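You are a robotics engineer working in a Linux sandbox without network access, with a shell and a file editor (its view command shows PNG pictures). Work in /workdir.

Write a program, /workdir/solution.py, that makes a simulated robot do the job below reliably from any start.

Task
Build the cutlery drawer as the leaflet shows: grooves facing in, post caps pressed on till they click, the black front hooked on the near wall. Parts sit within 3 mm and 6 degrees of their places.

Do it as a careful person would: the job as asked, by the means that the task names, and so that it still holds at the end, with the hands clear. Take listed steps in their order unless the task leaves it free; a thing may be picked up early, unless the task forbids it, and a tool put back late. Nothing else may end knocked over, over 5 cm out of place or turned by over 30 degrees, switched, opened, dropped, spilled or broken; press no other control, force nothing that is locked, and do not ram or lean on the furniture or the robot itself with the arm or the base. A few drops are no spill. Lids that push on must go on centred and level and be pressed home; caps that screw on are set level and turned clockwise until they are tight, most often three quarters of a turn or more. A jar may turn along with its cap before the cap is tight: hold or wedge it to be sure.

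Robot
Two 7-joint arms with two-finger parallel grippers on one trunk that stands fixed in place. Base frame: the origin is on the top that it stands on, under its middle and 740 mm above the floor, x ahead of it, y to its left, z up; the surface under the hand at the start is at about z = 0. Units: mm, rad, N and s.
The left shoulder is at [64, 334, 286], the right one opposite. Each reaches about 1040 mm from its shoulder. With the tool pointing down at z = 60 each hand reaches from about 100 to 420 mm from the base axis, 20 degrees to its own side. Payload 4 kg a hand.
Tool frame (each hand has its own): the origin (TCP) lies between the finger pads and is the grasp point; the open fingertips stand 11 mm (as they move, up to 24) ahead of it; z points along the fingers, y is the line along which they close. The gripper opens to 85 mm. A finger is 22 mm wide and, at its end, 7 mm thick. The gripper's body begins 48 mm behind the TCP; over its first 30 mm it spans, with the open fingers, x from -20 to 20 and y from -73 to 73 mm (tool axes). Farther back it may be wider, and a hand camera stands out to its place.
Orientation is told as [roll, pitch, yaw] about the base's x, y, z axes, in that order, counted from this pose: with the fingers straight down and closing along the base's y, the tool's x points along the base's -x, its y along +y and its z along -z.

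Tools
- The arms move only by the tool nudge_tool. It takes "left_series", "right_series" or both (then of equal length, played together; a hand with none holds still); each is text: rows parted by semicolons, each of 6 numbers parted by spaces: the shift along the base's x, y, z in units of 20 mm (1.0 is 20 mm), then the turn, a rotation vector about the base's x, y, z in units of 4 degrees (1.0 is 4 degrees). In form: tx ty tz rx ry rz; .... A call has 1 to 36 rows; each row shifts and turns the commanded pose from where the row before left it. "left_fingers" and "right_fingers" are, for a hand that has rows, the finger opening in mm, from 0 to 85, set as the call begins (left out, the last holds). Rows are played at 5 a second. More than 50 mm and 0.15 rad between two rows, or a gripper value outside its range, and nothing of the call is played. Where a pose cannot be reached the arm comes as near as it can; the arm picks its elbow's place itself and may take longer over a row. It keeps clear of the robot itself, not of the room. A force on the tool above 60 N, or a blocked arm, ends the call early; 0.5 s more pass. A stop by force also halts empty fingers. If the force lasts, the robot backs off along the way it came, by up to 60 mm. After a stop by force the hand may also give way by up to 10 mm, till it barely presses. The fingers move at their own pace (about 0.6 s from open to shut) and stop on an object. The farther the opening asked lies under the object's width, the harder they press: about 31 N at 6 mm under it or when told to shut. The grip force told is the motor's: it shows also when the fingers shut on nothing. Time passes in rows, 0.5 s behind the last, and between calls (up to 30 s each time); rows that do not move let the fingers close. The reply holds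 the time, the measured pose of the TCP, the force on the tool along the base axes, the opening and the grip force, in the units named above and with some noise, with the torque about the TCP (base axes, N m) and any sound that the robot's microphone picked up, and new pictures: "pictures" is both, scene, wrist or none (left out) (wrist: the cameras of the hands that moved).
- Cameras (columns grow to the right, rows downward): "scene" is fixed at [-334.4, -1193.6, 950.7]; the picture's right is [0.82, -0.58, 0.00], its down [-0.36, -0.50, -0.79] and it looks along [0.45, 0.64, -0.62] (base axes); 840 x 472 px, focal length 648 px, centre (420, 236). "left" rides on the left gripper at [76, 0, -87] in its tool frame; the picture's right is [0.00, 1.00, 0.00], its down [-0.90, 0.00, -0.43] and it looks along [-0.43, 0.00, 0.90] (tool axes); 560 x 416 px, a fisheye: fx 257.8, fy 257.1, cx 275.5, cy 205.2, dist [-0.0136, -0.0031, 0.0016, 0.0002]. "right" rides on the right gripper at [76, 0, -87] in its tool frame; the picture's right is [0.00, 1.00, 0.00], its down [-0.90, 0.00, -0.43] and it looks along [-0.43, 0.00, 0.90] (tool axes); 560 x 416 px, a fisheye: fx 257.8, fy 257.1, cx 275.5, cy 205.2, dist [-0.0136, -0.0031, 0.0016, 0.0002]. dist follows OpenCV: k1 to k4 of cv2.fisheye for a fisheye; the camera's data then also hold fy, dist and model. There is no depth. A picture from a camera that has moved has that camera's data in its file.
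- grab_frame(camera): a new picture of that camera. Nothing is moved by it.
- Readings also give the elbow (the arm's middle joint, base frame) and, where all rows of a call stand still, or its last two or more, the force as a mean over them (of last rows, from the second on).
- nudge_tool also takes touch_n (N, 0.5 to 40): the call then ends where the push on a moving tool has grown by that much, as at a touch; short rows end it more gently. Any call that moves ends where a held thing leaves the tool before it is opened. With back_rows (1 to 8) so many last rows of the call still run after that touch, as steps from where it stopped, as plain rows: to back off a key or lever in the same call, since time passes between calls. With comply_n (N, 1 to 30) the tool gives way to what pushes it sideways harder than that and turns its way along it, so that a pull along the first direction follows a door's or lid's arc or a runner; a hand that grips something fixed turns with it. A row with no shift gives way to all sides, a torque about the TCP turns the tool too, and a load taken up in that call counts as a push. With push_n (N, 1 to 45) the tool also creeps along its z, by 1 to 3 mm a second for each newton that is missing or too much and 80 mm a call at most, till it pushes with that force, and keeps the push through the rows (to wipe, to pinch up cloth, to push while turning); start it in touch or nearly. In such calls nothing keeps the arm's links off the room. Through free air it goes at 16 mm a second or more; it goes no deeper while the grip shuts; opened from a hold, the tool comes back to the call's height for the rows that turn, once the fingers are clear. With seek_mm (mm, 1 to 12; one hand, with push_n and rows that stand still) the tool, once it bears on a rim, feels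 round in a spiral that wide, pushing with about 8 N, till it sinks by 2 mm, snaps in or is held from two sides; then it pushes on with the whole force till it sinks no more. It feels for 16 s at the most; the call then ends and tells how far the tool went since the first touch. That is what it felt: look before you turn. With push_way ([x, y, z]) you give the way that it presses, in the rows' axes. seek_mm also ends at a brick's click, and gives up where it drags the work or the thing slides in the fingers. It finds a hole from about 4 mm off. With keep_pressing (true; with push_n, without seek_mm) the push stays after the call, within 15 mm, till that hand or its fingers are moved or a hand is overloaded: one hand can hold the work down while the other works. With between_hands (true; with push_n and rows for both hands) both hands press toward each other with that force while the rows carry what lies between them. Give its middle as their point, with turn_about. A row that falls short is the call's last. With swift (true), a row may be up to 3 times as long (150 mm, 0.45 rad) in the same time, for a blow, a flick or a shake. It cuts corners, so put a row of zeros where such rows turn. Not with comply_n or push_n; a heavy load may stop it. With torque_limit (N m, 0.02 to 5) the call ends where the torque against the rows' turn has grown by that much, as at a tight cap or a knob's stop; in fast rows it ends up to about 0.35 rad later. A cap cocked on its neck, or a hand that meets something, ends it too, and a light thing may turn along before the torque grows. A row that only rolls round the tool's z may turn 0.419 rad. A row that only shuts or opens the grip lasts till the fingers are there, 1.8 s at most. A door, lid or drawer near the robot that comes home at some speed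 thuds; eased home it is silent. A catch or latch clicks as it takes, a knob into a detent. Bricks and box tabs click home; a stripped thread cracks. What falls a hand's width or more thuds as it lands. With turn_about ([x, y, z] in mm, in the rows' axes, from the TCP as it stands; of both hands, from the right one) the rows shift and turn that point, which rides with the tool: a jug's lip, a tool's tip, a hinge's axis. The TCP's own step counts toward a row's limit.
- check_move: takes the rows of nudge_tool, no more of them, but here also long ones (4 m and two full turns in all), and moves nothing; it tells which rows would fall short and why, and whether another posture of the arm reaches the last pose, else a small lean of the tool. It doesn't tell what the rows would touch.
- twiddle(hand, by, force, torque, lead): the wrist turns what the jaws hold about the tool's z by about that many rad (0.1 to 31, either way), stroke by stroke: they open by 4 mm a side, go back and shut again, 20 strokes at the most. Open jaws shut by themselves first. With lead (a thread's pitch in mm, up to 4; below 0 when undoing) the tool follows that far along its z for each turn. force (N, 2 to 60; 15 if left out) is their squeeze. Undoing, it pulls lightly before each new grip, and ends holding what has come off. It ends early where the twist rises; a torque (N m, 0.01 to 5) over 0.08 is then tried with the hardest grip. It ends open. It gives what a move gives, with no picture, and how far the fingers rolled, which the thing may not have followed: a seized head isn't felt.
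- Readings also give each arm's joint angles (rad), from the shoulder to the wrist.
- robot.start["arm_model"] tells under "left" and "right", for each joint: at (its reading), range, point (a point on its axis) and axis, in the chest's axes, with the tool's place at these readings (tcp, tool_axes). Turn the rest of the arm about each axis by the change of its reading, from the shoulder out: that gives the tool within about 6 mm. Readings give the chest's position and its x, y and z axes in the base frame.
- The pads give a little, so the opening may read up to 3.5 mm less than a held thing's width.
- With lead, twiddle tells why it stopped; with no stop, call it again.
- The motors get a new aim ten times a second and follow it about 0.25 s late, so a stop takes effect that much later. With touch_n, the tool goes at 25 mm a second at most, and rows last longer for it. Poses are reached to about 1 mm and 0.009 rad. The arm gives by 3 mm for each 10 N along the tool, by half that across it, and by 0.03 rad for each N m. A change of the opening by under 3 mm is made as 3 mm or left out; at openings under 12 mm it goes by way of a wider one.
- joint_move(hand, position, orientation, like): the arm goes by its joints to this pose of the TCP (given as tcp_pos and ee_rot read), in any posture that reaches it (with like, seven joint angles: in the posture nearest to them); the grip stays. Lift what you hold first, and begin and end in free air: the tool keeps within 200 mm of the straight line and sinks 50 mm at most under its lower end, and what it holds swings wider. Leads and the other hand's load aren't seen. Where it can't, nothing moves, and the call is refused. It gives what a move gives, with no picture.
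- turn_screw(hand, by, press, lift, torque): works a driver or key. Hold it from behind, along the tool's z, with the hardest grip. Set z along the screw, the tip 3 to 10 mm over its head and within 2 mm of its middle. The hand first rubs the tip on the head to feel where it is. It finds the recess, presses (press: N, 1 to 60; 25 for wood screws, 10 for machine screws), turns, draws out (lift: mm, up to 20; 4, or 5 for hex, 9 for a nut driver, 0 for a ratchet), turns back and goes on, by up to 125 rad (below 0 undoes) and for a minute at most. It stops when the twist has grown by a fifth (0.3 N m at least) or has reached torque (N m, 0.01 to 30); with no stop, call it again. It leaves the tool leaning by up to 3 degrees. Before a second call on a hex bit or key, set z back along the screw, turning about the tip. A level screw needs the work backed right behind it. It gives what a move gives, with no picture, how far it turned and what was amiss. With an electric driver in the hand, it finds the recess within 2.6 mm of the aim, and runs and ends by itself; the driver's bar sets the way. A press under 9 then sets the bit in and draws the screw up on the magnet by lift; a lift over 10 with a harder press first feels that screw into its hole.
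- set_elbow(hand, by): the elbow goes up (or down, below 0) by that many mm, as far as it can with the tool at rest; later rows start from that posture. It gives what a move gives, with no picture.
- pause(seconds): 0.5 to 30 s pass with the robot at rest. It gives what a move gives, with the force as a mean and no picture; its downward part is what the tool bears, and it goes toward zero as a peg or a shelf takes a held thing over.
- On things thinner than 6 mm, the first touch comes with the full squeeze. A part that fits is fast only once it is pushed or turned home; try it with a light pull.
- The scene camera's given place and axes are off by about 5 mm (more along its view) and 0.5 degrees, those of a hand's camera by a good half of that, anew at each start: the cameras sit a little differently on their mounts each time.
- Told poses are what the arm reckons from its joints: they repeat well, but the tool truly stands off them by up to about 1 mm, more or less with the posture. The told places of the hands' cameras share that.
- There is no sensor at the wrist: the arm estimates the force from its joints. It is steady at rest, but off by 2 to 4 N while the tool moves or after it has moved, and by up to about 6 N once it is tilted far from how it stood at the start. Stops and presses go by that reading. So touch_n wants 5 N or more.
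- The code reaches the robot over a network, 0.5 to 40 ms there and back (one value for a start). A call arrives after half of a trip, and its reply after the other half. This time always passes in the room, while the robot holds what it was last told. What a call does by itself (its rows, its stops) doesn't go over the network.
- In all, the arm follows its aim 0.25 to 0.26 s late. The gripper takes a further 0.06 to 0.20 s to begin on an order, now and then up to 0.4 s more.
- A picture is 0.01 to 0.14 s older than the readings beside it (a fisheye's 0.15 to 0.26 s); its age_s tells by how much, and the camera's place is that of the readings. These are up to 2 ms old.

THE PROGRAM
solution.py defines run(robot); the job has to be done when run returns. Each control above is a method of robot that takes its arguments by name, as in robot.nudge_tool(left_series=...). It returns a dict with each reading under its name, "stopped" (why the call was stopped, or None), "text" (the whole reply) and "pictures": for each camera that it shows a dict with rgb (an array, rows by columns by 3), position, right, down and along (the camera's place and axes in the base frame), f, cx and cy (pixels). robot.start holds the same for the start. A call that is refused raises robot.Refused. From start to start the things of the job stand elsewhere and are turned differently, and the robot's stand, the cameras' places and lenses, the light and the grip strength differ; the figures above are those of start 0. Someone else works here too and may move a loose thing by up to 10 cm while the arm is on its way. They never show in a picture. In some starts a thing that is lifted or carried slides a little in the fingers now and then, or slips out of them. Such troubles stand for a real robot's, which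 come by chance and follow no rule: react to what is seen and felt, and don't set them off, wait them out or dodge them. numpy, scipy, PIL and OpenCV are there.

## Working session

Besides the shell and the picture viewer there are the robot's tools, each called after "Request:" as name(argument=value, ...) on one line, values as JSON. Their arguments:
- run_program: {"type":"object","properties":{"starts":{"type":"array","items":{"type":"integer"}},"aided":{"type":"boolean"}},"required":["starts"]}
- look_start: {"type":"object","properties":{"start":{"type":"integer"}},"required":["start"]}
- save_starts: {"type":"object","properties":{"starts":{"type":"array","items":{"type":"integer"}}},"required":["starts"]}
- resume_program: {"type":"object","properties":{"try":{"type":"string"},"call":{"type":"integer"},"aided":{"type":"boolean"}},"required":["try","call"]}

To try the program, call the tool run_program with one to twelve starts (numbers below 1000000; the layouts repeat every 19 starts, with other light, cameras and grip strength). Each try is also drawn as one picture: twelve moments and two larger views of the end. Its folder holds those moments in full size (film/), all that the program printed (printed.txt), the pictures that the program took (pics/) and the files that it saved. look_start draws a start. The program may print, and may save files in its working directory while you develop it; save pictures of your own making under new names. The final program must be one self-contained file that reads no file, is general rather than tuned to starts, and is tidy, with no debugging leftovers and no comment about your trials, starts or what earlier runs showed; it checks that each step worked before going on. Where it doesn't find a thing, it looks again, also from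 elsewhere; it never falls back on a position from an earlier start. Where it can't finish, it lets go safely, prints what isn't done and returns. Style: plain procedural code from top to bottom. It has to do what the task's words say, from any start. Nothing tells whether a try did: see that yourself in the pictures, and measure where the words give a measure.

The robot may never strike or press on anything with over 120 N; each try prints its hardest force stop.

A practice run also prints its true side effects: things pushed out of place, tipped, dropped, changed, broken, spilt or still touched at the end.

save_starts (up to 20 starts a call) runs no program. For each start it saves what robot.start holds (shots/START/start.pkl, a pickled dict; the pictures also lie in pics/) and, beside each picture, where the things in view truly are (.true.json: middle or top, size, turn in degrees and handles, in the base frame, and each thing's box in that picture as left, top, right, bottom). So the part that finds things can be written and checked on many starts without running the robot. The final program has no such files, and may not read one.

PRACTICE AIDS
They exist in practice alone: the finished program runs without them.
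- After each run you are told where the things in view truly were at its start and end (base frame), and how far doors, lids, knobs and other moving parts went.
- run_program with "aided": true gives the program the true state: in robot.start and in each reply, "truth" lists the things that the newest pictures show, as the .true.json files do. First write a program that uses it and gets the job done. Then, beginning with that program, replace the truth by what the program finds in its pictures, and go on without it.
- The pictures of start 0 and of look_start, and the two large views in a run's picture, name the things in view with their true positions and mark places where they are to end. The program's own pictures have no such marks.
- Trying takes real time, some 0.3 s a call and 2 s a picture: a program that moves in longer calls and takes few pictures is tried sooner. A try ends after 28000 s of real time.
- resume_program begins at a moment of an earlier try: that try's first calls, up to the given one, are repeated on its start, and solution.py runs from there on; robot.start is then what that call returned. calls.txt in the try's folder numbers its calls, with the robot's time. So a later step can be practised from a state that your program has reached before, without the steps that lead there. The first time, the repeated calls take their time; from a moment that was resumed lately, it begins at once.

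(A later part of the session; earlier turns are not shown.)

```bash
cd /workdir; cat src/50_steps.py
```

```text
# ---------------------------------------------------------------- getting to know the bench

def viewpoint(hand, point, height, yaws):
    """The easiest pose that has the hand's camera over the point, or as near to that as the arm can."""
    points, outward = hand_points(85), unit(point[:2] - cell.shoulder[hand][:2])
    for shift in (0, 30, -30, 60, -60, 100, -100, 150, -150, 200, -200):
        tools = [pose(*(point[:2] + shift * outward), height, rz=yaw) @ pose(-25) @ DOWN for yaw in yaws]
        costs = [easy(hand, tool, points) + 0.1 * abs(wrap(heading(tool) - heading(cell.aim[hand]))) for tool in tools]
        if np.isfinite(min(costs)):
            return tools[int(np.argmin(costs))]
    raise Trouble("the %s hand cannot look there" % hand)


def nearest_hand(point):
    return min(HANDS, key=lambda hand: np.linalg.norm(point[:2] - cell.shoulder[hand][:2]))


def look_over(hand, point, height, yaws=np.arange(8) * np.pi / 4):
    travel(hand, viewpoint(hand, point, height, yaws), fingers=85)
    return look(hand)


def find_drawer():
    """Finds the drawer's bottom from high up and returns the views taken."""
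    views = []
    for x, y in ((365, 250), (365, 480), (520, 200)):
        for hand in HANDS[::-1]:
            cell.parked = dict.fromkeys(HANDS, True)
            views.append(look_over(hand, np.array([x, y * np.sign(cell.shoulder[hand][1])]), 400, [0]))
        cell.parked = dict.fromkeys(HANDS, False)
        score, drawer = max((spot_drawer(view) for view in views[-2:]), key=lambda find: find[0])
        if score > 0.55:
            cell.drawer = drawer
            return views
    raise Trouble("the drawer's bottom was not found")


def calibrate(hand, views):
    """Finds how the hand's camera truly sits, and its white, from views of the drawer's bottom."""
    def arrange(values):
        for view in views:
            view.camera = view.told @ pose(*values[:6])
        return [(view, BOTTOM, cell.drawer @ pose(*values[6:9], rz=values[9]), ()) for view in near]

    near = [view for view in views if np.linalg.norm(view.tool[:2, 3] - cell.drawer[:2, 3]) < 600]
    values, _, found = settle(arrange, np.zeros(10), (3, 3, 4, 0.007, 0.007, 0.007, 8, 8, 1, 0.05),
                              (12, 12, 12, 8, 8, 8, 5, 5, 3, 3, 2, 1.5))
    if found.mean() < 0.5:
        raise Trouble("the %s camera does not make out the drawer's bottom" % hand)
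    cell.mount[hand], cell.drawer = pose(*values[:6]), arrange(values)[0][2]
    cell.drawer_for[hand] = cell.drawer
    plate = apply(cell.drawer, box_points([(-70, 70, -110, 110, FLOOR, FLOOR)], 10))
    cell.white[hand] = np.median([np.median(sample(view.rgb, project(view, plate[visible(view, plate)])), 0)
                                  for view in near if visible(view, plate).sum() > 100], 0)


def bench_spots(hand, shift=(0, 0, 0)):
    """The places round the drawer, on this hand's side, where parts are looked for."""
    spots = [(0, -440, 0), (-110, -290, 0), (-180, -80, 0), (-180, 90, 0), (-90, 325, 0), (50, 325, 0)]
    return [point for point in apply(cell.drawer, np.add(spots, shift)) if nearest_hand(point) == hand]


def survey():
    """Looks over the drawer and round it with both hands, and takes stock of the loose parts."""
    views = find_drawer()
    for hand in HANDS[::-1]:
        spots, middle = bench_spots(hand), cell.drawer[:3, 3]
        views += [look_over(hand, point, 240, [0]) for point in spots if point[1] < middle[1]]
        for yaw, height in ((np.pi / 2, 215), (0, 130), (-np.pi / 2, 215)):
            views.append(look_over(hand, middle, height, [heading(cell.drawer) + yaw]))
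        views += [look_over(hand, point, 240, [0]) for point in spots if point[1] >= middle[1]]
        calibrate(hand, [view for view in views if view.hand == hand])
    cell.leaflets = leaflet_edge(views)
    take_stock(views, cell.drawer @ pose(-100, -40), (620, 1300))
    cell.slots = [part for part in cell.loose if part.form in RAILS]


def look_about(stands):
    """The views from those of the (hand, point, height, yaws) that can be reached."""
    views = []
    for stand in stands:
        with suppress(Trouble):
            views.append(look_over(*stand))
    if not views:
        raise Trouble("no hand gets to a place to look from")
    return views


def search_near(centre):
    """Looks round a place from two sides, and takes stock there anew."""
    views = look_about([(nearest_hand(centre), centre + shift, 230) for shift in ((0, 45, 0), (0, -45, 0))])
    cell.loose = [part for part in cell.loose if np.linalg.norm(part.at[:2, 3] - centre[:2]) > 110]
    take_stock(views, pose(*centre[:2]), (560, 560))


def search_bench(attempt):
    """Looks over the whole bench again, from other places at each attempt. Returns the views."""
    shift = apply(pose(rz=2.1 * attempt), (0, 70, 0))
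    stands = [(hand, point, 290) for hand in HANDS[::-1] for point in bench_spots(hand, shift)]
    views = look_about(stands + [(nearest_hand(cell.drawer[:3, 3]), cell.drawer[:3, 3] + shift / 2, 250)])
    cell.loose = []
    take_stock(views, cell.drawer @ pose(-100, -40), (620, 1300))
    return views


# ---------------------------------------------------------------- choosing a grip

def handling(depth, spare, offsets, tilt, turns, rims):
    return SimpleNamespace(depth=depth, spare=spare, offsets=offsets, tilt=tilt, turns=turns, rims=rims)


# For each form: how far down the fingertips take it and how much wider they open; where along it they may
# take it (towards the camera, best first) and at what tilt the camera has its ends or grooves in view;
# in how many turns it fits its seat; and how far above its seat it has something to enter.
HANDLING = {
    LONG_WALL: handling(26, 18, (0, 12, -12), 0, 1, (60,)),
    SHORT_WALL: handling(24, 18, (-6, -14, 8), 0, 1, (60,)),
    LONG_DIVIDER: handling(24, 20, (0, 12, -12), 0, 2, (60,)),
    CROSS_DIVIDER: handling(22, 20, (21, -17), -9, 2, (60, 21)),
    BIN: handling(12, 16, (0, 15, -15), 0, 2, (60, 42)),
    CAP: handling(12, 16, (0,), 0, 12, ()),
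    FRONT: handling(12, 20, (0, 15, -15, 30, -30), 0, 1, (14,))}
TILTS = (0, 5, -5, 9, -9, 16, -16, 24, -24, 32, -32, 40, -40, 47, -47)


def grips(form):
    """Tool poses in the part's frame, each with a cost and the width that is gripped."""
    way = HANDLING[form]
    places = [(1.2 * np.sqrt(rank), pose(offset), form.size[1]) for rank, offset in enumerate(way.offsets)]
    if form is BIN:  # or by one of its walls
        places += [(4, pose(*side * np.array(wall[:2]), rz=wall[2]), 2.2)
                   for wall in ((38.4, 0, np.pi / 2), (0, 26.4, 0)) for side in (-1, 1)]
    turns = np.arange(0, 360, 15 if form is CAP else 180) * DEG
    for (cost, place, width), turn, tilt in itertools.product(places, turns, TILTS):
        height = form.size[2] - way.depth + 11 * abs(np.sin(tilt * DEG))
        tips = pose(rz=turn) @ place @ pose(z=height, ry=tilt * DEG)
        yield cost + abs(tilt - way.tilt) / 8, tips @ DOWN @ pose(z=-finger_lead(width)), width


def lookout(part, grip):
    """The pose over a grip from which the camera has the part in view; of a board, the top face alone."""
    form, above = part.form, raised(grip, 65 + part.form.size[0] / 6)
    eye, limit = apply(above, CAMERA)[0], form.size[0] / 2 - 14
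    return part.at @ pose((np.clip(eye, -limit, limit) - eye) * (form in BOARDS)) @ above


def bumps(tool, points, things):
    """Whether the points of a hand that comes straight down to this pose meet one of the things."""
    points = apply(tool, points)
    points = points[points[:, 2] < 110]
    return any(inside(form.bulk - (0, 0, 0, 0, 100, 0), apply(np.linalg.inv(at), points), (2.5, 2.5, 1.5)).any()
               for form, at in things if np.linalg.norm(at[:2, 3] - tool[:2, 3]) < 330)


def alike(first, second):
    change = unpose(between(first, second))
    return np.linalg.norm(change[:3]) < 15 and np.linalg.norm(change[3:]) < 0.2


def workable(plan):
    """Whether the hand has reach and room for a plan, both at the part and at the seat."""
    part = plan.part
    points = hand_points(plan.wide)
    take, put = part.at @ plan.grip, cell.drawer @ plan.seat @ plan.grip
    stops = [raised(tool, up) for tool in (take, put) for up in (0, 25, 85)] + [lookout(part, plan.grip)]
    return (all(np.isfinite(easy(plan.hand, tool, points)) for tool in stops)
            and not bumps(take, points, scenery()) and not bumps(put, points, scenery(part)))


def plan_grip(part, seat):
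    """The hand, the grip and the turn of the seat that are easiest both at the part and at the seat, or None."""
    form, way, plans = part.form, HANDLING[part.form], []
    seats = [seat @ pose(rz=2 * np.pi * k / way.turns) for k in range(way.turns)]
    hull = hand_points(form.size[1] + way.spare)[::11]
    for hand, (cost, grip, width) in itertools.product(HANDS, grips(form)):
        take = part.at @ grip
        cost += easy(hand, take, hull) + 0.3 * cell.parked[hand] + 0.1 * abs(wrap(heading(take) - heading(cell.aim[hand])))
        if not np.isfinite(cost):
            continue
        cost -= 1.5 * alike(cell.aim[hand], lookout(part, grip))
        cost += sum(1 + 2 * (abs(tool[:3, 1] @ take[:3, 1]) > 0.92) for tool in cell.shunned
                    if np.linalg.norm(tool[:3, 3] - take[:3, 3]) < 8)
        for turned in seats:
            put = cell.drawer @ turned @ grip
            twist = abs(posture(hand, put)[3] - posture(hand, take)[3])
            plans.append(SimpleNamespace(cost=cost + easy(hand, put, hull) + 0.08 * twist, part=part, form=form,
                                         hand=hand, grip=grip, width=width, wide=width + way.spare, seat=turned))
    return next((plan for plan in sorted(plans, key=lambda plan: plan.cost) if plan.cost < np.inf and workable(plan)), None)


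def next_plan(form):
    """Shares the parts of this form out among their free seats, and returns the plan for the first."""
    plans = [[plan_grip(part, seat) for part in in_stock(form)] for seat in free_seats(form)]
    pairs = linear_sum_assignment(np.array([[plan.cost if plan else 1e3 for plan in row] for row in plans]))
    chosen = [plans[seat][part] for seat, part in zip(*pairs) if plans[seat][part]]
    if chosen:
        return chosen[0]
    if len(in_stock(form)) < len(free_seats(form)):
        raise Lost("a %s is missing" % form.name)
    write_off(in_stock(form)[0])  # to be stood up somewhere else
    raise Trouble("no hand can take the %s straight to its place" % form.name)


# ---------------------------------------------------------------- picking up and putting back

def approach(form):
    """Goes to a part of this form and measures it from close by. Returns the plan for it."""
    plan = next_plan(form)
    for _ in range(6):
        part, hand, above = plan.part, plan.hand, lookout(plan.part, plan.grip)
        cell.shunned.append(part.at @ plan.grip)  # till the hand has got there
        travel(hand, above, fingers=max(45, plan.wide))
        cell.shunned.pop()
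        if not find_near(part, look(hand)):
            search_near(part.at[:3, 3])
            plan = next_plan(form)
            continue
        trace("pre", form.name, hand, np.round(unpose(part.at), 2), np.round(unpose(between(DOWN, plan.grip)), 2), plan.width)
        plan = plan_grip(part, plan.seat) or next_plan(form)
        if plan.hand == hand and alike(above, lookout(plan.part, plan.grip)):
            return plan
    raise Lost("the %s is not clearly seen" % form.name)


def write_off(part):
    """Takes a part out of the stock, to be looked for where it was."""
    cell.loose.remove(part)
    cell.astray.append(Part(part.form, part.at))


def close_on(load):
    """Shuts the fingers on a part. Its plan becomes the load, and tells how the part is held."""
    hand = load.hand
    play(hand, [cell.aim[hand]] * 3, max(0, load.width - 8))
    miss = unpose(between(load.part.at @ load.grip, measured(hand))) * (1, 0, 1, 0, 1, 0)  # the jaws centre it sideways
    load.held = np.linalg.inv(load.grip @ pose(*miss))
    load.origin, cell.load = measured(hand) @ load.held, load
    cell.loose, cell.astray = ([part for part in parts if part is not load.part] for parts in (cell.loose, cell.astray))


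def reach_in(plan):
    """Moves the open hand the last of the way to a part. Returns whether it got there; if not, it has drawn back."""
    hand, start, tool = plan.hand, cell.aim[plan.hand], plan.part.at @ plan.grip
    if not glide(hand, tool, 4, touch_n=7):
        return True
    there = between(measured(hand), tool)[2, 3] < 4  # the fingertips may touch what the part stands on or beside
    glide(hand, backed(measured(hand), 1) if there else start, 10)
    return there


def pick_up(load):
    """Takes a standing part as planned and lifts it."""
    hand, tool = load.hand, load.part.at @ load.grip
    play(hand, steps(cell.aim[hand], raised(tool, 60), 25), load.wide)
    stopped = glide(hand, raised(tool, HANDLING[load.form].depth + 4), 25)
    anchor(hand)
    if stopped or not reach_in(load):
        cell.shunned.append(tool)
        write_off(load.part)
        raise Trouble("the fingers met something on their way to the %s" % load.form.name)
    close_on(load)
    carry(load, steps(cell.aim[hand], raised(tool, 20), 7) + steps(raised(tool, 20), raised(tool, 100), 27))


def holds(load):
    return abs(opening(load.hand) - load.width) < min(3.6, 0.6 * load.width)


def carry(load, poses, **options):
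    """Moves the hand that has a load, and checks that it still has it."""
    stopped = play(load.hand, poses, **options)
    if not holds(load):
        raise Trouble("the %s is not in the fingers" % load.form.name)
    return stopped


def tool_for(load, at):
    return at @ np.linalg.inv(load.held)


def transport(load, at):
    """Takes the load through free air to a pose."""
    travel(load.hand, tool_for(load, at))
    if not holds(load):
        raise Trouble("the %s is not in the fingers" % load.form.name)


def bring(load, at, length=5.0, **options):
    return carry(load, steps(cell.aim[load.hand], tool_for(load, at), length), **options)


def height_over(load, goal):
    return (measured(load.hand) @ load.held)[2, 3] - goal[2, 3]


def wiggle(load, start, drop, size):
    """Lets the load feel its way down by so much, swaying along, across and about the vertical."""
    poses = []
    for k in range(1, 49):
        fade, down = size * min(1, k / 3, (48 - k) / 6), np.interp(k, (0, 39, 48), (0, 0.6 * drop, drop))
        along, across, turn = fade * np.sin(k * np.array([0.7, 0.93, 0.52])) * (2.0, 1.4, 0.7)
        poses.append(tool_for(load, raised(start, -down) @ pose(along, across, rz=turn / max(80, load.form.size[0] / 2))))
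    carry(load, poses)


def toe_in(load, rim, size):
    """Lets a board feel its way into its two slots, one end after the other. Each end goes in
    drawn back from its slot's bottom, since an end that catches only turns the board in the fingers."""
    side, poses = np.sign(apply(np.linalg.inv(load.held), (10, 0, 0))[0]), []
    for k in range(69):
        first = np.interp(k, (0, 32, 68), (2.5, -7.5, -10))
        second = np.interp(k, (0, 32, 68), (12, 4.5, -10))
        along = np.interp(k, (30, 34, 62, 68), (-1.3, 1.2, 1.2, 0))
        across = 2.2 * size * min(1, k / 2, (68 - k) / 6) * np.sin(0.85 * k)
        lean = side * (second - first) / load.form.size[0]
        poses.append(tool_for(load, rim @ pose(side * along, across, (first + second) / 2, ry=lean)))
    carry(load, poses)


def lower(load, goal, size):
    """Lowers the load into its seat, feeling its way at each rim. Returns whether it got down."""
    hand, rims = load.hand, HANDLING[load.form].rims
    for rim in rims:
        slots = load.form in BOARDS and rim == rims[0]
        start = raised(goal, rim + (7 if slots else 2.5))
        if bring(load, start, touch_n=12):
            trace("lowered", rim, height_over(load, goal), True)
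            return False
        anchor(hand)
        free = force(hand)
        if slots:
            toe_in(load, raised(goal, rim), size)
        else:
            wiggle(load, start, 12, size)
        push = (force(hand) - free)[:2]
        trace("pushed", np.round(push, 1), height_over(load, goal) - rim)
        if height_over(load, goal) > rim - 4:
            return False
        goal = pose(*np.clip(0.3 * push, -1.5, 1.5) * (np.abs(push) > 2)) @ goal
    touch_down(load, goal)
    trace("lowered", 0, height_over(load, goal), False)
    return height_over(load, goal) < (3 if load.form in BOARDS else 7)


def touch_down(load, goal):
    """Lowers the load till it rests on something, at the latest a little under its goal."""
    if not bring(load, raised(goal, min(2.5, height_over(load, goal))), touch_n=12):
        bring(load, raised(goal, -5), 2, touch_n=10)


def let_go(load, back=45, up=0):
    """Opens the fingers and draws the hand away, back along its axis or up."""
    hand, tool = load.hand, measured(load.hand)
    play(hand, [tool] * 3, load.wide)
    if cell.load is load:
        cell.load = None
    glide(hand, raised(backed(tool, back), up), 14)
    anchor(hand)


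def set_down(load, at):
    """Stands the load in a rack or on the bench, and lets go of it."""
    transport(load, raised(at, 125))
    bring(load, raised(at, 50), 25)
    if abs(at[2, 3] - RACK) < 2 and lean_of(at) < 5 * DEG:
        bring(load, raised(at, RAIL - RACK + 3), touch_n=10)
        wiggle(load, raised(at, height_over(load, at) + 1), 10, 1.2)
    touch_down(load, at)
    trace("set down", height_over(load, at))
    let_go(load)


def put_back(load):
    """Puts the load back where it was taken from, which sets it straight again."""
    at = cell.aim[load.hand] @ load.held
    if at[2, 3] < RIM + 15 and bring(load, at_height(at, RIM + 15), touch_n=8):
        bring(load, at, touch_n=8)
        let_go(load, 0, 40)
        cell.astray.append(Part(load.form, at, 1.0))
        raise Trouble("the %s is stuck" % load.form.name)
    set_down(load, load.origin)
    if hasattr(load, "seat"):
        cell.loose.append(load.part)
    else:
        cell.astray.append(Part(load.form, load.origin, 1.0))


# ---------------------------------------------------------------- measuring over the drawer

def sight_drawer(view, others):
    """The drawer's pose as this view sees it, and where the built boards stand within their play."""
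    def placed(values):
        drawer, shifts = cell.drawer_for[view.hand] @ pose(*values[:6]), values[6:].reshape(-1, 2)
        return [(BOTTOM, drawer)] + [(form, drawer @ seat @ pose(*shift)) for (form, seat), shift in zip(cell.built, shifts)]

    def arrange(values):
        things = placed(values)
        return [(view, form, at, [other for other in things + others if other[1] is not at])
                for form, at in things if form in BOARDS + [BOTTOM]]

    spread = [0.8, 0.8, 0.15, 0.0004, 0.0004, 0.003]
    spread += [slack * (form in BOARDS) for form, _ in cell.built for slack in (0.8, 0.4)]
    values, _, found = settle(arrange, np.zeros(len(spread)), spread, (8, 5, 3, 2, 1.5))
    trace("drawer", np.round(values[:3], 1), np.round(values[3:6] / DEG, 2), len(found), round(found.mean(), 2), np.round(values[6:14], 1))
    if found.mean() < 0.4:
        raise Trouble("the drawer is not clearly seen")
    return placed(values)


def upper_edges(form, depth):
    """The edges of the form's faces that look up, down to this depth under its top."""
    edges = form.edges
    return edges[(edges[:, 2:, 2] > 0).any(1) & (edges[:, 0, 2] >= form.size[2] - depth)]


def cross_edge(load):
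    """The middle and the outward direction of the edge across a held board's outline that lies under the camera."""
    edges = upper_edges(load.form, 0)
    edges = edges[edges[:, 1, 1] != 0]
    x, outward = edges[:, 0, 0], (edges[:, 2] + edges[:, 3]) * (1, 1, 0)
    ahead = apply(np.linalg.inv(load.held), CAMERA)[0] - x
    faces_eye = outward[:, 0] * ahead > 0
    best = np.argmin(np.abs(ahead) + 20 * faces_eye)
    middle = edges[x == x[best], 0].mean(0)
    middle[2] *= not (faces_eye[best] and abs(x[best]) == load.form.size[0] / 2)  # an end face in view ends at its foot
    return middle, outward[best]


def shift_along(load, view):
    """How far along its x a held board lies from where it is reckoned: where it first ends, going outward."""
    (middle, outward), at = cross_edge(load), view.tool @ load.held
    points = middle + np.outer((-0.8, -0.4, 0, 0.4, 0.8), (0, 1, 0))
    if not visible(view, apply(at, points)).all():
        return 0.0
    scale = np.linalg.norm(np.diff(project(view, apply(at, [middle, middle + outward])), axis=0))
    shifts = np.arange(-18 * scale, 18 * scale) / 4 / scale
    colours = sample(view.rgb, project(view, apply(at, points[:, None] + shifts[:, None] * outward))).mean(0)
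    if middle[2] == 0:  # an end face has shadows on it, but is warmer than what lies beyond its foot
        warmth = np.log(colours / cell.white[view.hand] + 0.05) @ (1, 0, -1)
        return shifts[gaussian_filter1d(warmth, 4, order=1).argmin()] * outward[0]
    contrast = colour_steps(colours[None])[1][0]
    capped = np.minimum(contrast, 2.5)
    peaks = (contrast[12:-1] >= contrast[11:-2]) & (contrast[12:-1] > contrast[13:])
    merit = peaks * (capped[12:-1] - np.maximum.accumulate(capped)[:-13])
    best = 12 + merit.argmax()
    best += contrast[best:best + 14].argmax() if contrast[best:best + 14].max() > 3 * contrast[best] else 0
    return shifts[best] * outward[0]


def sight_load(load, views):
    """Measures where the load sits in the fingers, taking it to be level."""
    form, edges = load.form, upper_edges(load.form, 13)
    spread, reaches = (1.5, 1, 3 * (form is not FRONT), 0, 0, 0.008), (12, 8, 4, 2)
    if form in BOARDS:  # first by its sides, then by an edge across it
        edges = edges[(edges[:, 1, 0] != 0) & (np.abs(edges[:, 0, 1]) == form.size[1] / 2)]
        spread, reaches = (0, 1, 0, 0, 0, 0.008), (6, 4, 3, 2)
    seen = replace(form, edges=edges)
    values, _, found = settle(lambda v: [(view, seen, view.tool @ pose(*v) @ load.held, ()) for view in views],
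                              np.zeros(6), spread, reaches)
    trace("held", np.round(values[:3], 2), np.round(values[3:] / DEG, 2), len(found), round(found.mean(), 2))
    load.held = pose(*values) @ load.held
    if form in BOARDS:
        trace("shift", np.round([shift_along(load, view) * np.sign(load.held[0, 0]) for view in views], 1))
        load.held = load.held @ pose(np.median([shift_along(load, view) for view in views]))


# ---------------------------------------------------------------- fitting a part

def line_up(load, things):
    """The load's seat; for a divider, moved so that its ends are over the grooves as the walls now stand."""
    drawer = things[0][1]
    if load.form.colour != "brown":
        return drawer @ load.seat
    walls = [(seat, at) for (form, seat), (_, at) in zip(cell.built, things[1:]) if form.cuts]
    ends = []
    for end in apply(load.seat, np.outer((-0.5, 0.5), load.form.size * (1, 0, 0))):
        seat, at = min(walls, key=lambda wall: abs(apply(np.linalg.inv(wall[0]), end)[1]))
        ends.append(apply(at @ np.linalg.inv(seat), end))
    along = ends[1] - ends[0]
    return pose(*np.mean(ends, 0), rz=np.arctan2(along[1], along[0]))


def feel_height(load, goal):
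    """Rests a held board lightly on the rim beside its slots, which tells how far it has slid down in the fingers."""
    rim = at_height(goal, RIM) @ pose(0, 9)
    bring(load, raised(rim, height_over(load, rim)))
    bring(load, raised(rim, -4.5), 2, touch_n=8)
    slid = height_over(load, rim)
    trace("sag", slid)
    load.held = load.held @ pose(z=-max(slid, 0))
    bring(load, raised(rim, 12))
    if not -2.5 < slid < 9:
        raise Trouble("the %s has slid in the fingers" % load.form.name)


def take_aim(load):
    """Takes the load over its seat and measures both in one picture. Returns the pose it is to get to.
    A board is seen against three backgrounds, and the front is held clear of the posts."""
    form, views = load.form, []
    hover = at_height(cell.drawer_for[load.hand] @ load.seat, 102)
    shifts = [(4, -12, 4), (-4, 19, 4), (0, 9, -5)] if form in BOARDS else [(0, -3.5 * (form is FRONT), 0)]
    transport(load, hover @ pose(*shifts[0]))
    for shift in shifts:
        bring(load, hover @ pose(*shift), 12)
        views.append(look(load.hand))
    sight_load(load, views)
    goal = line_up(load, sight_drawer(views[-1], [(form, views[-1].tool @ load.held)]))
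    if form in BOARDS:
        feel_height(load, goal)
        sight_load(load, views)
    return goal


def press_on(load, goal):
    """Finds the peg with the cap and presses the cap on. Returns whether it clicked."""
    hand = load.hand
    bring(load, raised(goal, 13), touch_n=10)
    anchor(hand)
    bring(load, raised(goal, 8.5), 2, touch_n=7)
    play(hand, [cell.aim[hand]] * 5, push_n=36, seek_mm=5, push_way=[0, 0, -1])
    cell.aim[hand] = measured(hand)
    trace("pressed", height_over(load, goal), np.round(between(goal, measured(hand) @ load.held)[:2, 3], 1))
    return "snap" in cell.reading["text"] or "click" in cell.reading["text"]


def seen_seated(view, form, seat):
    things = sight_drawer(view, [(form, cell.drawer @ seat)])
    values, _, found = settle(lambda v: [(view, form, things[0][1] @ seat @ pose(*v), things)],
                              np.zeros(6), (1, 0.7, 3, 0.003, 0.02 * (form is not CAP), 0.005), (6, 4, 3, 2, 2))
    trace("built", np.round(values[:3], 1), np.round(values[3:] / DEG, 2), len(found), round(found.mean(), 2))
    return found.mean() > 0.4 and values[2] + abs(values[4]) * form.size[0] / 2 < 5


def seated(hand, form, seat):
    """Looks at a fitted part from one side of it, or from both. Returns whether it is in its seat."""
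    inward = seat[:3, 1] * (-np.sign(seat[:3, 3] @ seat[:3, 1]) or 1.0)
    for aside in (70, -45, 30):
        point = apply(cell.drawer, seat[:3, 3] + aside * inward)
        with suppress(Trouble):
            if seen_seated(look_over(hand, point, 200, heading(cell.aim[hand]) + np.arange(8) * np.pi / 4), form, seat):
                return True
    return False
```

```bash
cd /workdir; cat src/60_fallen.py src/70_run.py
```

```text
# ---------------------------------------------------------------- finding a part that has fallen

SHADES = {  # the further tints of a part's shaded sides
    "pale": ["shaded pale"], "brown": ["shaded brown", "deep brown"], "teal": ["shaded teal", "deep teal"],
    "black": ["dark"], "grey": []}
LIKELY, SURE = 0.87, 0.96  # scores of a fit
TELLTALES = {  # lines and patches that look uneven only if the part lies the way round that is supposed
    LONG_DIVIDER: [(x - 9, x + 9, y, y, 33, 33) for x in GROOVES for y in (-3.3, 3.3)],
    CROSS_DIVIDER: [(-9, 9, y, y, 7, 11) for y in (-3.3, 3.3)],
    BIN: [(-35, 35, -23, 23, 56.3, 56.3)],
    CAP: [(-6, 6, -6, 6, -0.3, -0.3)],
    FRONT: [(-20, 20, -35.3, -35.3, 28, 52)] + [(x - 25, x + 25, 30.3, 30.3, 58, 58) for x in (-105, 105)]}


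def unexplained(view, form):
    """How much each pixel has the form's colour, and whether it counts: not where the hand or a known thing may be the cause."""
    clear = np.zeros(view.rgb.shape[:2], np.uint8)
    cv2.circle(clear[2:-2], (clear.shape[1] // 2, clear.shape[0] // 2), clear.shape[1] // 2 - 12, 1, -1)
    things = [(other.bulk[int(other is BOTTOM):], at) for other, at in scenery() if form is not BIN or other is BIN]
    things += [([(-48, 48, -48, 48, 0, 150)], pose(*place[:2])) for place in [*cell.shoulder.values(), (0, 0)]]
    for boxes, at in things + [(view.outline, view.tool)]:
        for box in boxes:
            pixels = project(view, apply(at, box_points([box + np.tile((-1.5, 1.5), 3)], 25)))
            cv2.fillConvexPoly(clear, cv2.convexHull(pixels.round().astype(np.int32)), 0)
    tints = [likeness(view, tint) for tint in [form.colour] + SHADES[form.colour]]
    colour = np.max(tints, 0)
    if form is BIN:  # its inside may be too dark to have a colour
        rim = np.maximum(*tints[:2]) > 0.3
        colour = np.maximum(colour, binary_fill_holes(rim) * np.float32(0.7))
    return np.dstack([colour * clear, clear])


def colour_fit(form, maps, turns, middles):
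    """For poses, as rotations and middles: how much more of the form's colour lies within its outline than round it."""
    half = form.size / 2 - 1.5 * (form is CAP) * np.array([1, 1, 0])
    edges = shape("", "", form.size, [np.c_[-half, half].ravel()], 30.0).edges
    within = np.random.default_rng(0).uniform(-1, 1, (48, 3)) * half
    points = np.vstack([within, edges[:, 0] + 3 * (edges[:, 2] + edges[:, 3])])
    points = np.einsum("nij,pj->npi", turns, points) + middles[:, None]
    inner, outer = np.array([0.3, 1]) * 6 * len(maps), np.array([0.3, 1]) * 2 * len(maps)
    for view, image in maps:
        eye = np.einsum("nji,nj->ni", turns, view.camera[:3, 3] - middles)
        facing = np.einsum("pkj,npj->npk", edges[:, 2:], eye[:, None] - edges[:, 0]) > 0
        values = sample(image, project(view, points))
        inner = inner + values[:, :48].sum(1)
        outer = outer + (values[:, 48:] * (facing[..., :1] != facing[..., 1:])).sum(1)
    sunk = np.maximum(np.abs(turns[:, 2]) @ half - middles[:, 2] - 1, 0)
    return inner[:, 0] / inner[:, 1] - outer[:, 0] / outer[:, 1] - 0.03 * sunk


def hot_spots(form, maps, centre, reach, avoid):
    """Points over the workplace near a centre that have the form's colour in all views, unlike their surroundings."""
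    count = int(3 * np.prod(reach)) + 30000
    cloud = centre * (1, 1, 0) + np.random.default_rng(0).uniform((-1, -1, 0), (1, 1, 1), (count, 3)) * (*reach, 110)
    cloud = cloud[inside(WORKPLACE, apply(np.linalg.inv(cell.drawer), cloud), 20)]
    for place in avoid:
        cloud = cloud[np.linalg.norm(cloud[:, :2] - place[:2], axis=1) > 40 + form.size[0] / 2]
    if not len(cloud):
        raise Lost("the %s is not on its part of the bench" % form.name)
    heat = np.zeros(len(cloud))
    for view, image in maps:
        colour = image[..., 0] + 0.3 * (1 - image[..., 1])
        heat += sample(colour - cv2.GaussianBlur(colour, (0, 0), form.size[2] / 2), project(view, cloud))
    return cloud[np.argsort(-heat)[:1000]]


def colour_maps(form, views):
    return [(view, unexplained(view, form)) for view in views]


def likely_poses(form, maps, centre, reach, avoid=(), level=False):
    """The poses, turned anyhow or lying level, in which a part near the centre best explains the colours in the views."""
    chance, half = np.random.default_rng(0), form.size / 2
    middles = np.tile(hot_spots(form, maps, centre, reach, avoid), (5, 1))
    angles = Rotation.random(len(middles), random_state=0).as_euler("xyz")
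    if level:
        angles[:, :2] = np.round(angles[:, :2] / (np.pi / 2)) * np.pi / 2
    turns = Rotation.from_euler("xyz", angles).as_matrix()
    best = np.argsort(-colour_fit(form, maps, turns, middles))[:48]
    turns, middles = turns[best], middles[best]
    levers = np.hypot(np.roll(half, 1), np.roll(half, 2))
    for step, size in enumerate(np.geomspace(min(14, half[0] / 2), 0.4, 24)):
        moves = chance.normal(0, size, (len(middles), 30, 6)) * (chance.random((len(middles), 30, 6)) < 0.5)
        moves[:, 0] = 0
        moves[:, :10, 0] *= half[0] / half[2]  # a long part may be far out along its length
        moves[..., 3:] *= (np.abs(turns[:, None, 2]) if level else 1) / levers
        tried = turns[:, None] @ Rotation.from_rotvec(moves[..., 3:].reshape(-1, 3)).as_matrix().reshape(-1, 30, 3, 3)
        places = middles[:, None] + np.einsum("nij,nkj->nki", turns, moves[..., :3])
        scores = colour_fit(form, maps, tried.reshape(-1, 3, 3), places.reshape(-1, 3)).reshape(-1, 30)
        kept = np.argsort(-scores.max(1))[:max(6, 48 - 4 * step)]
        turns, middles = (values[kept, scores[kept].argmax(1)] for values in (tried, places))
    poses = np.tile(np.eye(4), (len(turns), 1, 1))
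    poses[:, :3, :3], poses[:, :3, 3] = turns, middles
    trace("colour", np.round(np.sort(scores.max(1))[::-1][:6], 2), np.round(middles[0]), np.round(np.arcsin(turns[0][2].clip(-1, 1)) / DEG))
    return [Part(form, at @ pose(z=-half[2]), score) for at, score in zip(poses, scores[kept].max(1))]


def middle_of(part):
    return apply(part.at, (0, 0, part.form.size[2] / 2))


def turned_over(form, at, rx=0.0, ry=0.0, rz=0.0):
    """The pose turned about the part's middle."""
    return at @ pose(0, 0, form.size[2] / 2, rx, ry, rz) @ pose(z=-form.size[2] / 2)


def lookalikes(form, at):
    """The poses in which the form has the same outline."""
    if form is BIN:
        return [turned_over(form, at, rx=k * np.pi / 2) for k in range(4)]
    return [at] + [turned_over(form, at, *np.pi * axis) for axis in np.eye(3)[:1 if form is CAP else 3]]


def lowest(form, at):
    points = form.edges[:, 0] if form is CAP else box_points(form.bulk, 300)
    return apply(at, points)[:, 2].min()


def levelled(form, at):
    """The pose set level where it nearly is, and not under the bench."""
    up, half = at[2, :3], form.size / 2
    flat = unit(up * (np.abs(up) * np.hypot(half, half[np.abs(up).argmax()]) > 3))
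    at = turned_over(form, at, *np.cross(flat, up))
    return raised(at, max(0, -lowest(form, at)))


def unevenness(form, at, views):
    """How uneven the form's telltales look in this pose: above 0 if it is the right way round."""
    found = []
    for view, box in itertools.product(views, TELLTALES.get(form, ())):
        points = apply(at, box_points([box], 2))
        points = points[visible(view, points, scenery() + [(form, at)])]
        if len(points) > 15:
            shades = np.log(sample(view.rgb, project(view, points)) / cell.white[view.hand] + 0.05)
            found.append(min(shades.std(0).mean(), 0.3) - 0.1)
    return sum(found) / (len(found) + 1)


def fit_anyhow(form, at, maps):
    """Fits a part's edges to the views, however it lies. Returns it, with how well it fits as its score."""
    views, others, half = [view for view, _ in maps], scenery(), form.size / 2
    spread = np.r_[2, 2, 2, 2 / np.hypot(np.roll(half, 1), np.roll(half, 2))]
    spread[3:] *= (3, 3, 0) if form is CAP else 1

    def placed(values):
        return at @ pose(*values[:3]) @ turned_over(form, np.eye(4), *values[3:])

    values, _, found = settle(lambda v: [(view, form, placed(v), others) for view in views], np.zeros(6), spread,
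                              (10, 6, 3, 2) if form is BIN else (5, 3, 2))
    part = Part(form, placed(values))
    points = apply(part.at, box_points(form.boxes, 8))
    sunk = sum(inside(other.boxes, apply(np.linalg.inv(place), points), -2.5).mean() for other, place in others)
    colour = colour_fit(form, maps, part.at[None, :3, :3], middle_of(part)[None])[0]
    part.score = found.sum() / (len(found) + 10) + colour / 2 + 0.03 * min(lowest(form, part.at) + 2, 0) - 3 * sunk
    trace("fit", np.round(middle_of(part)), np.round(np.arcsin(part.at[2, :3]) / DEG), round(found.mean(), 2), len(found), colour, unevenness(form, part.at, views), sunk, lowest(form, part.at), part.score)
    return part


def look_round(centre, radius, height, angles):
    """Views of a place from round about, with the camera on the far side of the hand."""
    stands = [(nearest_hand(centre), apply(pose(*centre, rz=angle), (radius, 0, 0)), height, angle + np.arange(-2, 3) * 0.6)
              for angle in angles]
    return look_about(stands)


def pin_down(form, views, middle, up):
    """The part that lies anyhow near a point, fitted to close views by its colour and then by its edges.
    Where the views do not tell which way round it is, its z is taken to be nearest to up."""
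    def best_of(poses):
        return max((fit_anyhow(form, at, maps) for at in poses), key=lambda part: part.score)

    maps, poses = colour_maps(form, views), []
    for level in (False, True):
        rough = likely_poses(form, maps, middle, 20 + form.size[[0, 0]] / 3, level=level)
        poses += [find.at for find in rough[:2 if form is BIN else 5] if find.score > rough[0].score - 0.1]
    if form is CAP:
        rests = [pose()] + [pose(rz=k * np.pi / 4) @ pose(ry=np.pi / 2) for k in range(4)]
        poses += [pose(*middle_of(rough[0])) @ rest @ pose(z=-form.size[2] / 2) for rest in rests]
    part = best_of([same for at in poses for same in (lookalikes(form, at) if form is BIN else [at])])
    if form in RAILS:  # colours tell least how a board is rolled about its long edges
        part = best_of([part.at @ pose(z=edge, rx=roll * DEG) @ pose(z=-edge)
                        for edge in (0, form.size[2]) for roll in range(-30, 31, 10)])
    part = max((fit_anyhow(form, at, maps) for at in lookalikes(form, part.at)),
               key=lambda way: way.score + 2 * unevenness(form, way.at, views) + 0.06 * way.at[:3, 2] @ up)
    trace("located", form.name, np.round(middle_of(part), 1), np.round(np.arcsin(part.at[2, :3]) / DEG), part.score, rough[0].score)
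    return part


def places_to_look(lost):
    """Where a lost part was seen last, if it was, and then the places round there that have its colour."""
    middle, tried = middle_of(lost), []
    if lost.score:
        yield middle
    maps = colour_maps(lost.form, look_round(middle, 60, 250, np.arange(4) * np.pi / 2))
    for _ in range(3):
        tried.append(middle_of(likely_poses(lost.form, maps, middle, (230, 230), tried)[0]))
        yield tried[-1]


def locate(lost):
    """Finds a part that may lie anyhow near where it was last known."""
    form, finds = lost.form, []
    radius = 55 if form in (CAP, BIN) else 25 + form.size[0] / 8
    for middle in places_to_look(lost):
        for turn in range(2):
            angles = np.arange(1, 8, 2) * np.pi / 4 + len(finds) * np.pi / 6
            views = look_round(middle, radius, 125 + middle[2] / 2 + form.size[0] / 6, angles)
            finds.append(pin_down(form, views, middle, lost.at[:3, 2]))
            centred, middle = np.linalg.norm((middle_of(finds[-1]) - middle)[:2]) < radius, middle_of(finds[-1])
            if finds[-1].score > SURE and centred:
                break
        if max(find.score for find in finds) > SURE:
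            break
    part = max(finds, key=lambda part: part.score)
    if part.score < LIKELY:
        raise Lost("the %s is not found where it was lost" % form.name)
    if form.cuts and part.at[2, 2] < 0:  # a wall is the same either way up
        part.at = turned_over(form, part.at, ry=np.pi)
    return Part(form, levelled(form, part.at), part.score)


# ---------------------------------------------------------------- standing a fallen part up

def pinch_planes(form):
    """Planes between opposite faces that the fingers can pinch: the pose of each, its half sizes and the width."""
    length, thickness, height = form.size
    planes = [(pose(z=height / 2), length / 2, height / 2, thickness),
              (pose(z=height / 2, rx=np.pi / 2), length / 2, thickness / 2, height)]
    if form is CAP:
        planes[:1] = [(pose(z=height / 2, rz=turn * DEG), 4, height / 2, thickness) for turn in range(0, 180, 15)]
    if form is FRONT:  # or by its handle
        planes.append((pose(0, -30, 40, rx=np.pi / 2), 40, 5, 10))
    if form is BIN:  # or lengthwise, or by one of its walls
        planes.append((pose(z=height / 2, rz=np.pi / 2), thickness / 2, height / 2, length))
        planes += [(pose(0, side * 26.4, height / 2), length / 2, height / 2, 2.2) for side in (-1, 1)]
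        planes += [(pose(side * 38.4, 0, height / 2, rz=np.pi / 2), thickness / 2, height / 2, 2.2) for side in (-1, 1)]
    return planes


@cache
def pinches(form):
    """All grips that leave the hand clear of the part itself: cost, the tool's pose in the part's frame and width."""
    found, own = [], [(form, np.eye(4))]
    for plane, half_x, half_z, width in pinch_planes(form):
        offsets = (0, -28, 28, -45, 45) if half_x > 60 else (0, -18, 18) if half_x > 30 else (0, -5, 5)
        points = hand_points(min(85, width + 18))
        for offset, angle, depth, side in itertools.product(offsets, np.arange(0, 360, 15) * DEG, (22, 15, 8.5, 5), (0, np.pi)):
            out = min(half_x / (abs(np.sin(angle)) + 1e-9), half_z / (abs(np.cos(angle)) + 1e-9))
            tips = plane @ pose(offset, ry=angle) @ pose(z=out - depth, rz=side)
            lever = abs(apply(tips, (0, 0, depth / 2))[0])
            grip = tips @ DOWN @ pose(z=-finger_lead(width))
            if lever < 50 and depth < 2 * out + 12 and has_room(grip, points, own, 0.5, -np.inf):
                found.append(((22 - depth) / 8 + lever / 18 + max(0, width - 67) / 4 + 2 * (width < 3), grip, width))
    return sorted(found, key=lambda pinch: pinch[0])


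def has_room(tool, points, things, margin=2.0, bench=-3.0):
    """Whether the points of a hand that comes along its own axis to this pose keep clear of the bench and the things."""
    points = np.concatenate([apply(tool @ pose(z=-back), points) for back in (0, 6, 17, 30, 45)])
    return points[:, 2].min() > bench and not any(
        inside(form.bulk, apply(np.linalg.inv(at), points[points[:, 2] < 130]), margin).any()
        for form, at in things if np.linalg.norm(at[:2, 3] - tool[:2, 3]) < 350)


def slant(tool):
    """The cost of holding the tool at a slant, and infinite where that is too flat."""
    lean = lean_of(tool @ DOWN)
    return (lean / (35 * DEG)) ** 2 if lean < 64 * DEG else np.inf


def accessible(plan, at):
    """Whether the hand has the reach and the room to come to a part in this pose, and to lift it."""
    tool, points, things = at @ plan.grip, hand_points(plan.wide), scenery(plan.part)
    start = backed(tool, 45)
    return (has_room(tool, points, things) and not bumps(start, points, things + [(plan.form, at)])
            and all(np.isfinite(easy(plan.hand, stop, points)) for stop in (tool, start, raised(tool, 125), raised(start, 80))))


def takes(part, to_stand=False):
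    """The plans by which a hand can take a part as it lies, the best first."""
    plans, hull = [], hand_points(45)[::11]
    for (cost, grip, width), hand in itertools.product(pinches(part.form), HANDS):
        tool = part.at @ grip
        cost += slant(tool) + (slant(grip) if to_stand else 0)
        if cost < np.inf:
            cost += easy(hand, tool, hull) + 3 * sum(alike(tool, other) for other in cell.shunned)
            plans.append(SimpleNamespace(cost=cost, part=part, form=part.form, hand=hand, grip=grip, width=width,
                                         wide=min(85, width + 18)))
    for plan in sorted((plan for plan in plans if plan.cost < np.inf), key=lambda plan: plan.cost):
        if has_room(part.at @ plan.grip, hand_points(plan.width), scenery(part), 0.0, -0.7) and accessible(plan, part.at):
            yield plan


def gap_between(first, second):
    """How far two parts are apart, seen from above."""
    clouds = [apply(part.at, box_points(part.form.bulk[:1], 25))[:, :2] for part in (first, second)]
    return cKDTree(clouds[0]).query(clouds[1])[0].min()


def free_places(form, rest):
    """Poses, each with a cost, in which the form could be set down in this attitude: in a rack or on the bare bench."""
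    taken = cKDTree(np.concatenate([apply(at, box_points(hull_of(other.bulk), 12))[:, :2] for other, at in scenery()]))
    rest, found = raised(rest, -lowest(form, rest)), []
    footprint = apply(rest, box_points(form.bulk, 20))
    for x, y, yaw in itertools.product(range(-280, 81, 45), range(-520, 456, 65), range(0, 360, 30)):
        local = pose(x, y, rz=yaw * DEG)
        place = cell.drawer @ local
        room = min(50, taken.query(apply(place, footprint)[:, :2], distance_upper_bound=50)[0].min())
        reach = min(np.linalg.norm(place[:2, 3] - shoulder[:2]) for shoulder in cell.shoulder.values())
        if room > 18 and inside(WORKPLACE, apply(local, footprint)).all():
            found.append((2 + (50 - room) / 15 + abs(reach - 400) / 80, place @ rest))
    for slot in cell.slots:
        if slot.form is form and lean_of(rest) < DEG and not any(overlaps(slot, part.form, part.at) for part in cell.loose):
            found += [(0, slot.at), (0, slot.at @ HALF_TURN)]
    return [(cost, at) for cost, at in found if all(gap_between(Part(form, at), part) > 70 for part in cell.astray)]


def place_for(plan, places, usable):
    """The easiest of the places to which the plan's hand can bring the part and that is usable afterwards, or None."""
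    hull = np.concatenate([hand_points(plan.wide)[::11], apply(np.linalg.inv(plan.grip), box_points(plan.form.bulk, 40))])
    costs = [cost + easy(plan.hand, at @ plan.grip, hull) + np.linalg.norm((at - plan.part.at)[:2, 3]) / 600 for cost, at in places]
    fitting = (places[k][1] for k in np.argsort(costs) if costs[k] < np.inf and accessible(plan, places[k][1]))
    return next((at for at in itertools.islice(fitting, 6) if usable(Part(plan.form, at))), None)


def meeting_pose(giver, taker):
    """A pose of the part in mid-air at which both hands can have their grips on it, or None."""
    left, right = sorted((giver, taker), key=lambda plan: plan.hand)
    up, across = -unit(left.grip[:3, 2] + right.grip[:3, 2]), unit(right.grip[:3, 2] - left.grip[:3, 2])
    frame = pose(*(left.grip[:3, 3] + right.grip[:3, 3]) / 2)
    frame[:3, :3] = np.c_[np.cross(across, up), across, up]
    hull = np.concatenate([hand_points(85)[::11], apply(np.linalg.inv(giver.grip), box_points(giver.form.bulk, 40))])
    poses = [pose(x, y, z, rz=yaw * DEG) @ pose(ry=pitch * DEG) @ np.linalg.inv(frame) for x, y, z, yaw, pitch
             in itertools.product((300, 360, 240), (0, -90, 90), (180, 240), (0, -25, 25), (0, -20))]
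    costs = [sum(easy(plan.hand, backed(at @ plan.grip, by), hull if plan is giver and not by else hull[:60])
                 for plan in (giver, taker) for by in (0, 110)) + (np.inf if lowest(giver.form, at) < 115 else at[2, 3] / 200)
             for at in poses]
    return poses[np.argmin(costs)] if np.isfinite(min(costs)) else None


def takers(giver):
    """The plans by which the other hand can take the part over, from above its top, the best first."""
    form, other = giver.form, HANDS[giver.hand == "left"]
    first = cKDTree(np.concatenate([apply(giver.grip, hand_points(width)) for width in (giver.width, giver.wide)]))
    for cost, grip, width in pinches(form):
        if cost < 3.5 and grip[2, 2] < -0.8 and -0.45 < grip[:3, 2] @ giver.grip[:3, 2] < 0.35 and width < 70:
            if all(apart(first, apply(backed(grip, by), hand_points(width + 30)), 14) for by in (0, 30)):
                yield SimpleNamespace(part=giver.part, form=form, hand=other, grip=grip, width=width, wide=width + 30)


def can_be_fitted(part):
    return any(plan_grip(part, seat) for seat in free_seats(part.form))


def plan_standing(part, plans=None):
    """The plan, with its target, by which one hand stands the part up, or None."""
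    for plan in itertools.islice(plans or takes(part, to_stand=True), 6):
        plan.target = place_for(plan, free_places(part.form, np.eye(4)), can_be_fitted)
        if plan.target is not None:
            return plan
    return None


def plan_upright(part):
    """Plans for one hand, or for one and then the other, that stand the part up, or None."""
    direct = plan_standing(part)
    if direct:
        return [direct]
    for giver in itertools.islice(takes(part), 0 if part.form is CAP else 25):
        for taker in itertools.islice(takers(giver), 4):
            giver.target = meeting_pose(giver, taker)
            if giver.target is not None and plan_standing(part, [taker]):
                return [giver, taker]
    return None


def rests(part, upside_down=False):
    """The plans that can lay the part on its side, or on its top, each with that attitude."""
    for plan, sign in itertools.product(itertools.islice(takes(part), 400), (1, -1)):
        across, along = plan.grip[:3, 1], plan.grip[:3, 2]
        side = np.cross((0, 0, 1), across) if abs(across[2]) < 0.1 else np.eye(3)[np.abs(along).argmax()]
        up, rest = sign * (np.eye(3)[2] if upside_down else side), np.eye(4)
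        rest[:3, :3] = np.cross(across, up), across, up
        steady = upside_down or part.form in (BIN, CAP) or (part.form in BOARDS and abs(up[1]) > 0.5)
        if steady and up[2] < 0.5 and abs(up @ across) < 0.1 and -up @ along > np.cos(50 * DEG):
            yield plan, rest


def plan_rescue(part):
    """Plans that stand the part up, or else lay it better for that, or None."""
    plans = plan_upright(part)
    if plans:
        return plans
    for upside_down, usable in ((False, plan_upright), (True, lambda laid: plan_upright(laid) or any(rests(laid)))):
        for plan, rest in itertools.islice(rests(part, upside_down), 8):
            plan.target = place_for(plan, free_places(part.form, rest), usable)
            if plan.target is not None:
                return [plan]
    return None


def overhangs(other, part):
    points = apply(between(other.at, part.at), box_points(part.form.boxes, 5))
    return inside(other.form.bulk - (0, 0, 0, 0, 100, 0), points, -2).any()


def plan_clearing(part):
    """The plan that moves the nearest neighbour of a fallen part out of the way."""
    for other in sorted(cell.loose, key=lambda other: gap_between(other, part) - 50 * overhangs(other, part)):
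        plan = gap_between(other, part) < 70 and plan_standing(other)
        if plan:
            return [plan]
    raise Trouble("no hand can stand the fallen %s up" % part.form.name)


def lift_fallen(load):
    hand, tool = load.hand, load.part.at @ load.grip
    cell.shunned.append(tool)  # should this fail, another grip is tried
    travel(hand, backed(tool, 45), fingers=load.wide)
    if not reach_in(load):
        raise Trouble("the fingers met something on their way to the fallen %s" % load.form.name)
    close_on(load)
    if carry(load, steps(cell.aim[hand], raised(tool, 25), 5), touch_n=12):
        raise Trouble("the fallen %s is stuck" % load.form.name)
    carry(load, steps(cell.aim[hand], raised(tool, 110), 25))


def hand_over(giver, taker):
    """Passes the load from one hand to the other in mid-air."""
    transport(giver, giver.target)
    taker.part = Part(giver.form, measured(giver.hand) @ giver.held)
    travel(taker.hand, backed(taker.part.at @ taker.grip, 80), fingers=taker.wide, alone=False)
    if reach_in(taker):
        close_on(taker)
    cell.load, free = (taker, giver) if cell.load is taker and holds(taker) else (giver, taker)
    let_go(free, 90)
    park(free.hand, alone=False)
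    if free is taker:
        raise Trouble("the other hand did not get hold of the %s" % giver.form.name)
    taker.origin = taker.target


def retrieve():
    """Finds the part that last went astray. If it neither stands nor sits in its seat, it is stood up."""
    part = locate(cell.astray.pop())
    form, upright, at = part.form, lean_of(part.at) < 5 * DEG, between(cell.drawer, part.at)
    seats = [seat for seat in free_seats(form) if upright and np.linalg.norm(seat[:3, 3] - at[:3, 3]) < 3]
    if seats:
        cell.built.append((form, seats[0]))
    elif upright and abs(part.at[2, 3] - footing(part)) < 3.5 and can_be_fitted(part):
        cell.loose.append(Part(form, pose(*part.at[:3, 3], rz=heading(part.at))))
    else:
        plans = not any(overhangs(other, part) for other in cell.loose) and plan_rescue(part)
        cell.astray.append(part)
        plans = plans or plan_clearing(part)
        for plan in plans: trace("rescue", plan.form.name, plan.hand, plan.width, np.round(unpose(plan.grip), 2), np.round(unpose(plan.target), 2))
        lift_fallen(plans[0])
        if plans[1:]:
            hand_over(*plans)
        set_down(plans[-1], plans[-1].target)
        cell.astray.append(Part(plans[-1].form, plans[-1].target, 1.0))


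# ---------------------------------------------------------------- the whole job

def free_hands():
    """Puts back what is held, or notes where it was lost, and lifts both hands clear."""
    load = cell.load
    if load and holds(load):
        put_back(load)
    elif load:
        cell.astray.append(Part(load.form, measured(load.hand) @ load.held))
        trace("LOST", np.round(middle_of(cell.astray[-1])))
        let_go(load)
    for hand in HANDS:
        if measured(hand)[2, 3] < 130:
            glide(hand, at_height(measured(hand), 130), 12)
            anchor(hand)


def recover(form, trouble, attempt):
    """After a step that did not work out: frees the hands, and finds and stands up what has gone astray."""
    free_hands()
    if isinstance(trouble, Lost):
        maps = colour_maps(form, search_bench(attempt))
        find = likely_poses(form, maps, cell.drawer[:3, 3] - (100, 0, 0), (250, 600), cell.searched)[0]
        if find.score > 0.42 or len(in_stock(form)) < len(free_seats(form)):
            cell.astray.append(find)
            cell.searched.append(middle_of(find))
    for _ in range(8):
        if cell.astray:
            retrieve()
    if cell.astray:
        raise Trouble("the %s cannot be stood up" % cell.astray[-1].form.name)


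def fit_part(form):
    """Fits one part of this form, trying again where a step fails."""
    trouble, count = None, len(free_seats(form))
    for attempt in range(12):
        try:
            recover(form, trouble, attempt)
            if len(free_seats(form)) < count:  # it was found in its seat
                return
            load = approach(form)
            pick_up(load)
            goal = take_aim(load)
            if not (press_on(load, goal) if form is CAP else lower(load, goal, 1 + 0.15 * min(attempt, 4))):
                raise Trouble("the %s does not go into its place" % form.name)
            let_go(load, 0, 40)
            if not seated(load.hand, form, load.seat):
                cell.astray.append(Part(form, goal, 1.0))
                raise Trouble("the %s is not seen in its place" % form.name)
            cell.built.append((form, load.seat))
            return
        except Trouble as error:
            trace("TROUBLE", error)
            trouble = error
    raise trouble


def run(robot):
    wake(robot)
    try:
        survey()
        for form in SEATS:
            while free_seats(form):
                fit_part(form)
    except Trouble as trouble:
        print("Not done:", trouble)
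        print("Not built in:", ", ".join(form.name for form in SEATS for _ in free_seats(form)))
    for step in [free_hands] + [lambda hand=hand: park(hand) for hand in HANDS]:
        try:
            step()
        except Trouble as trouble:
            print("Not done:", trouble)
```

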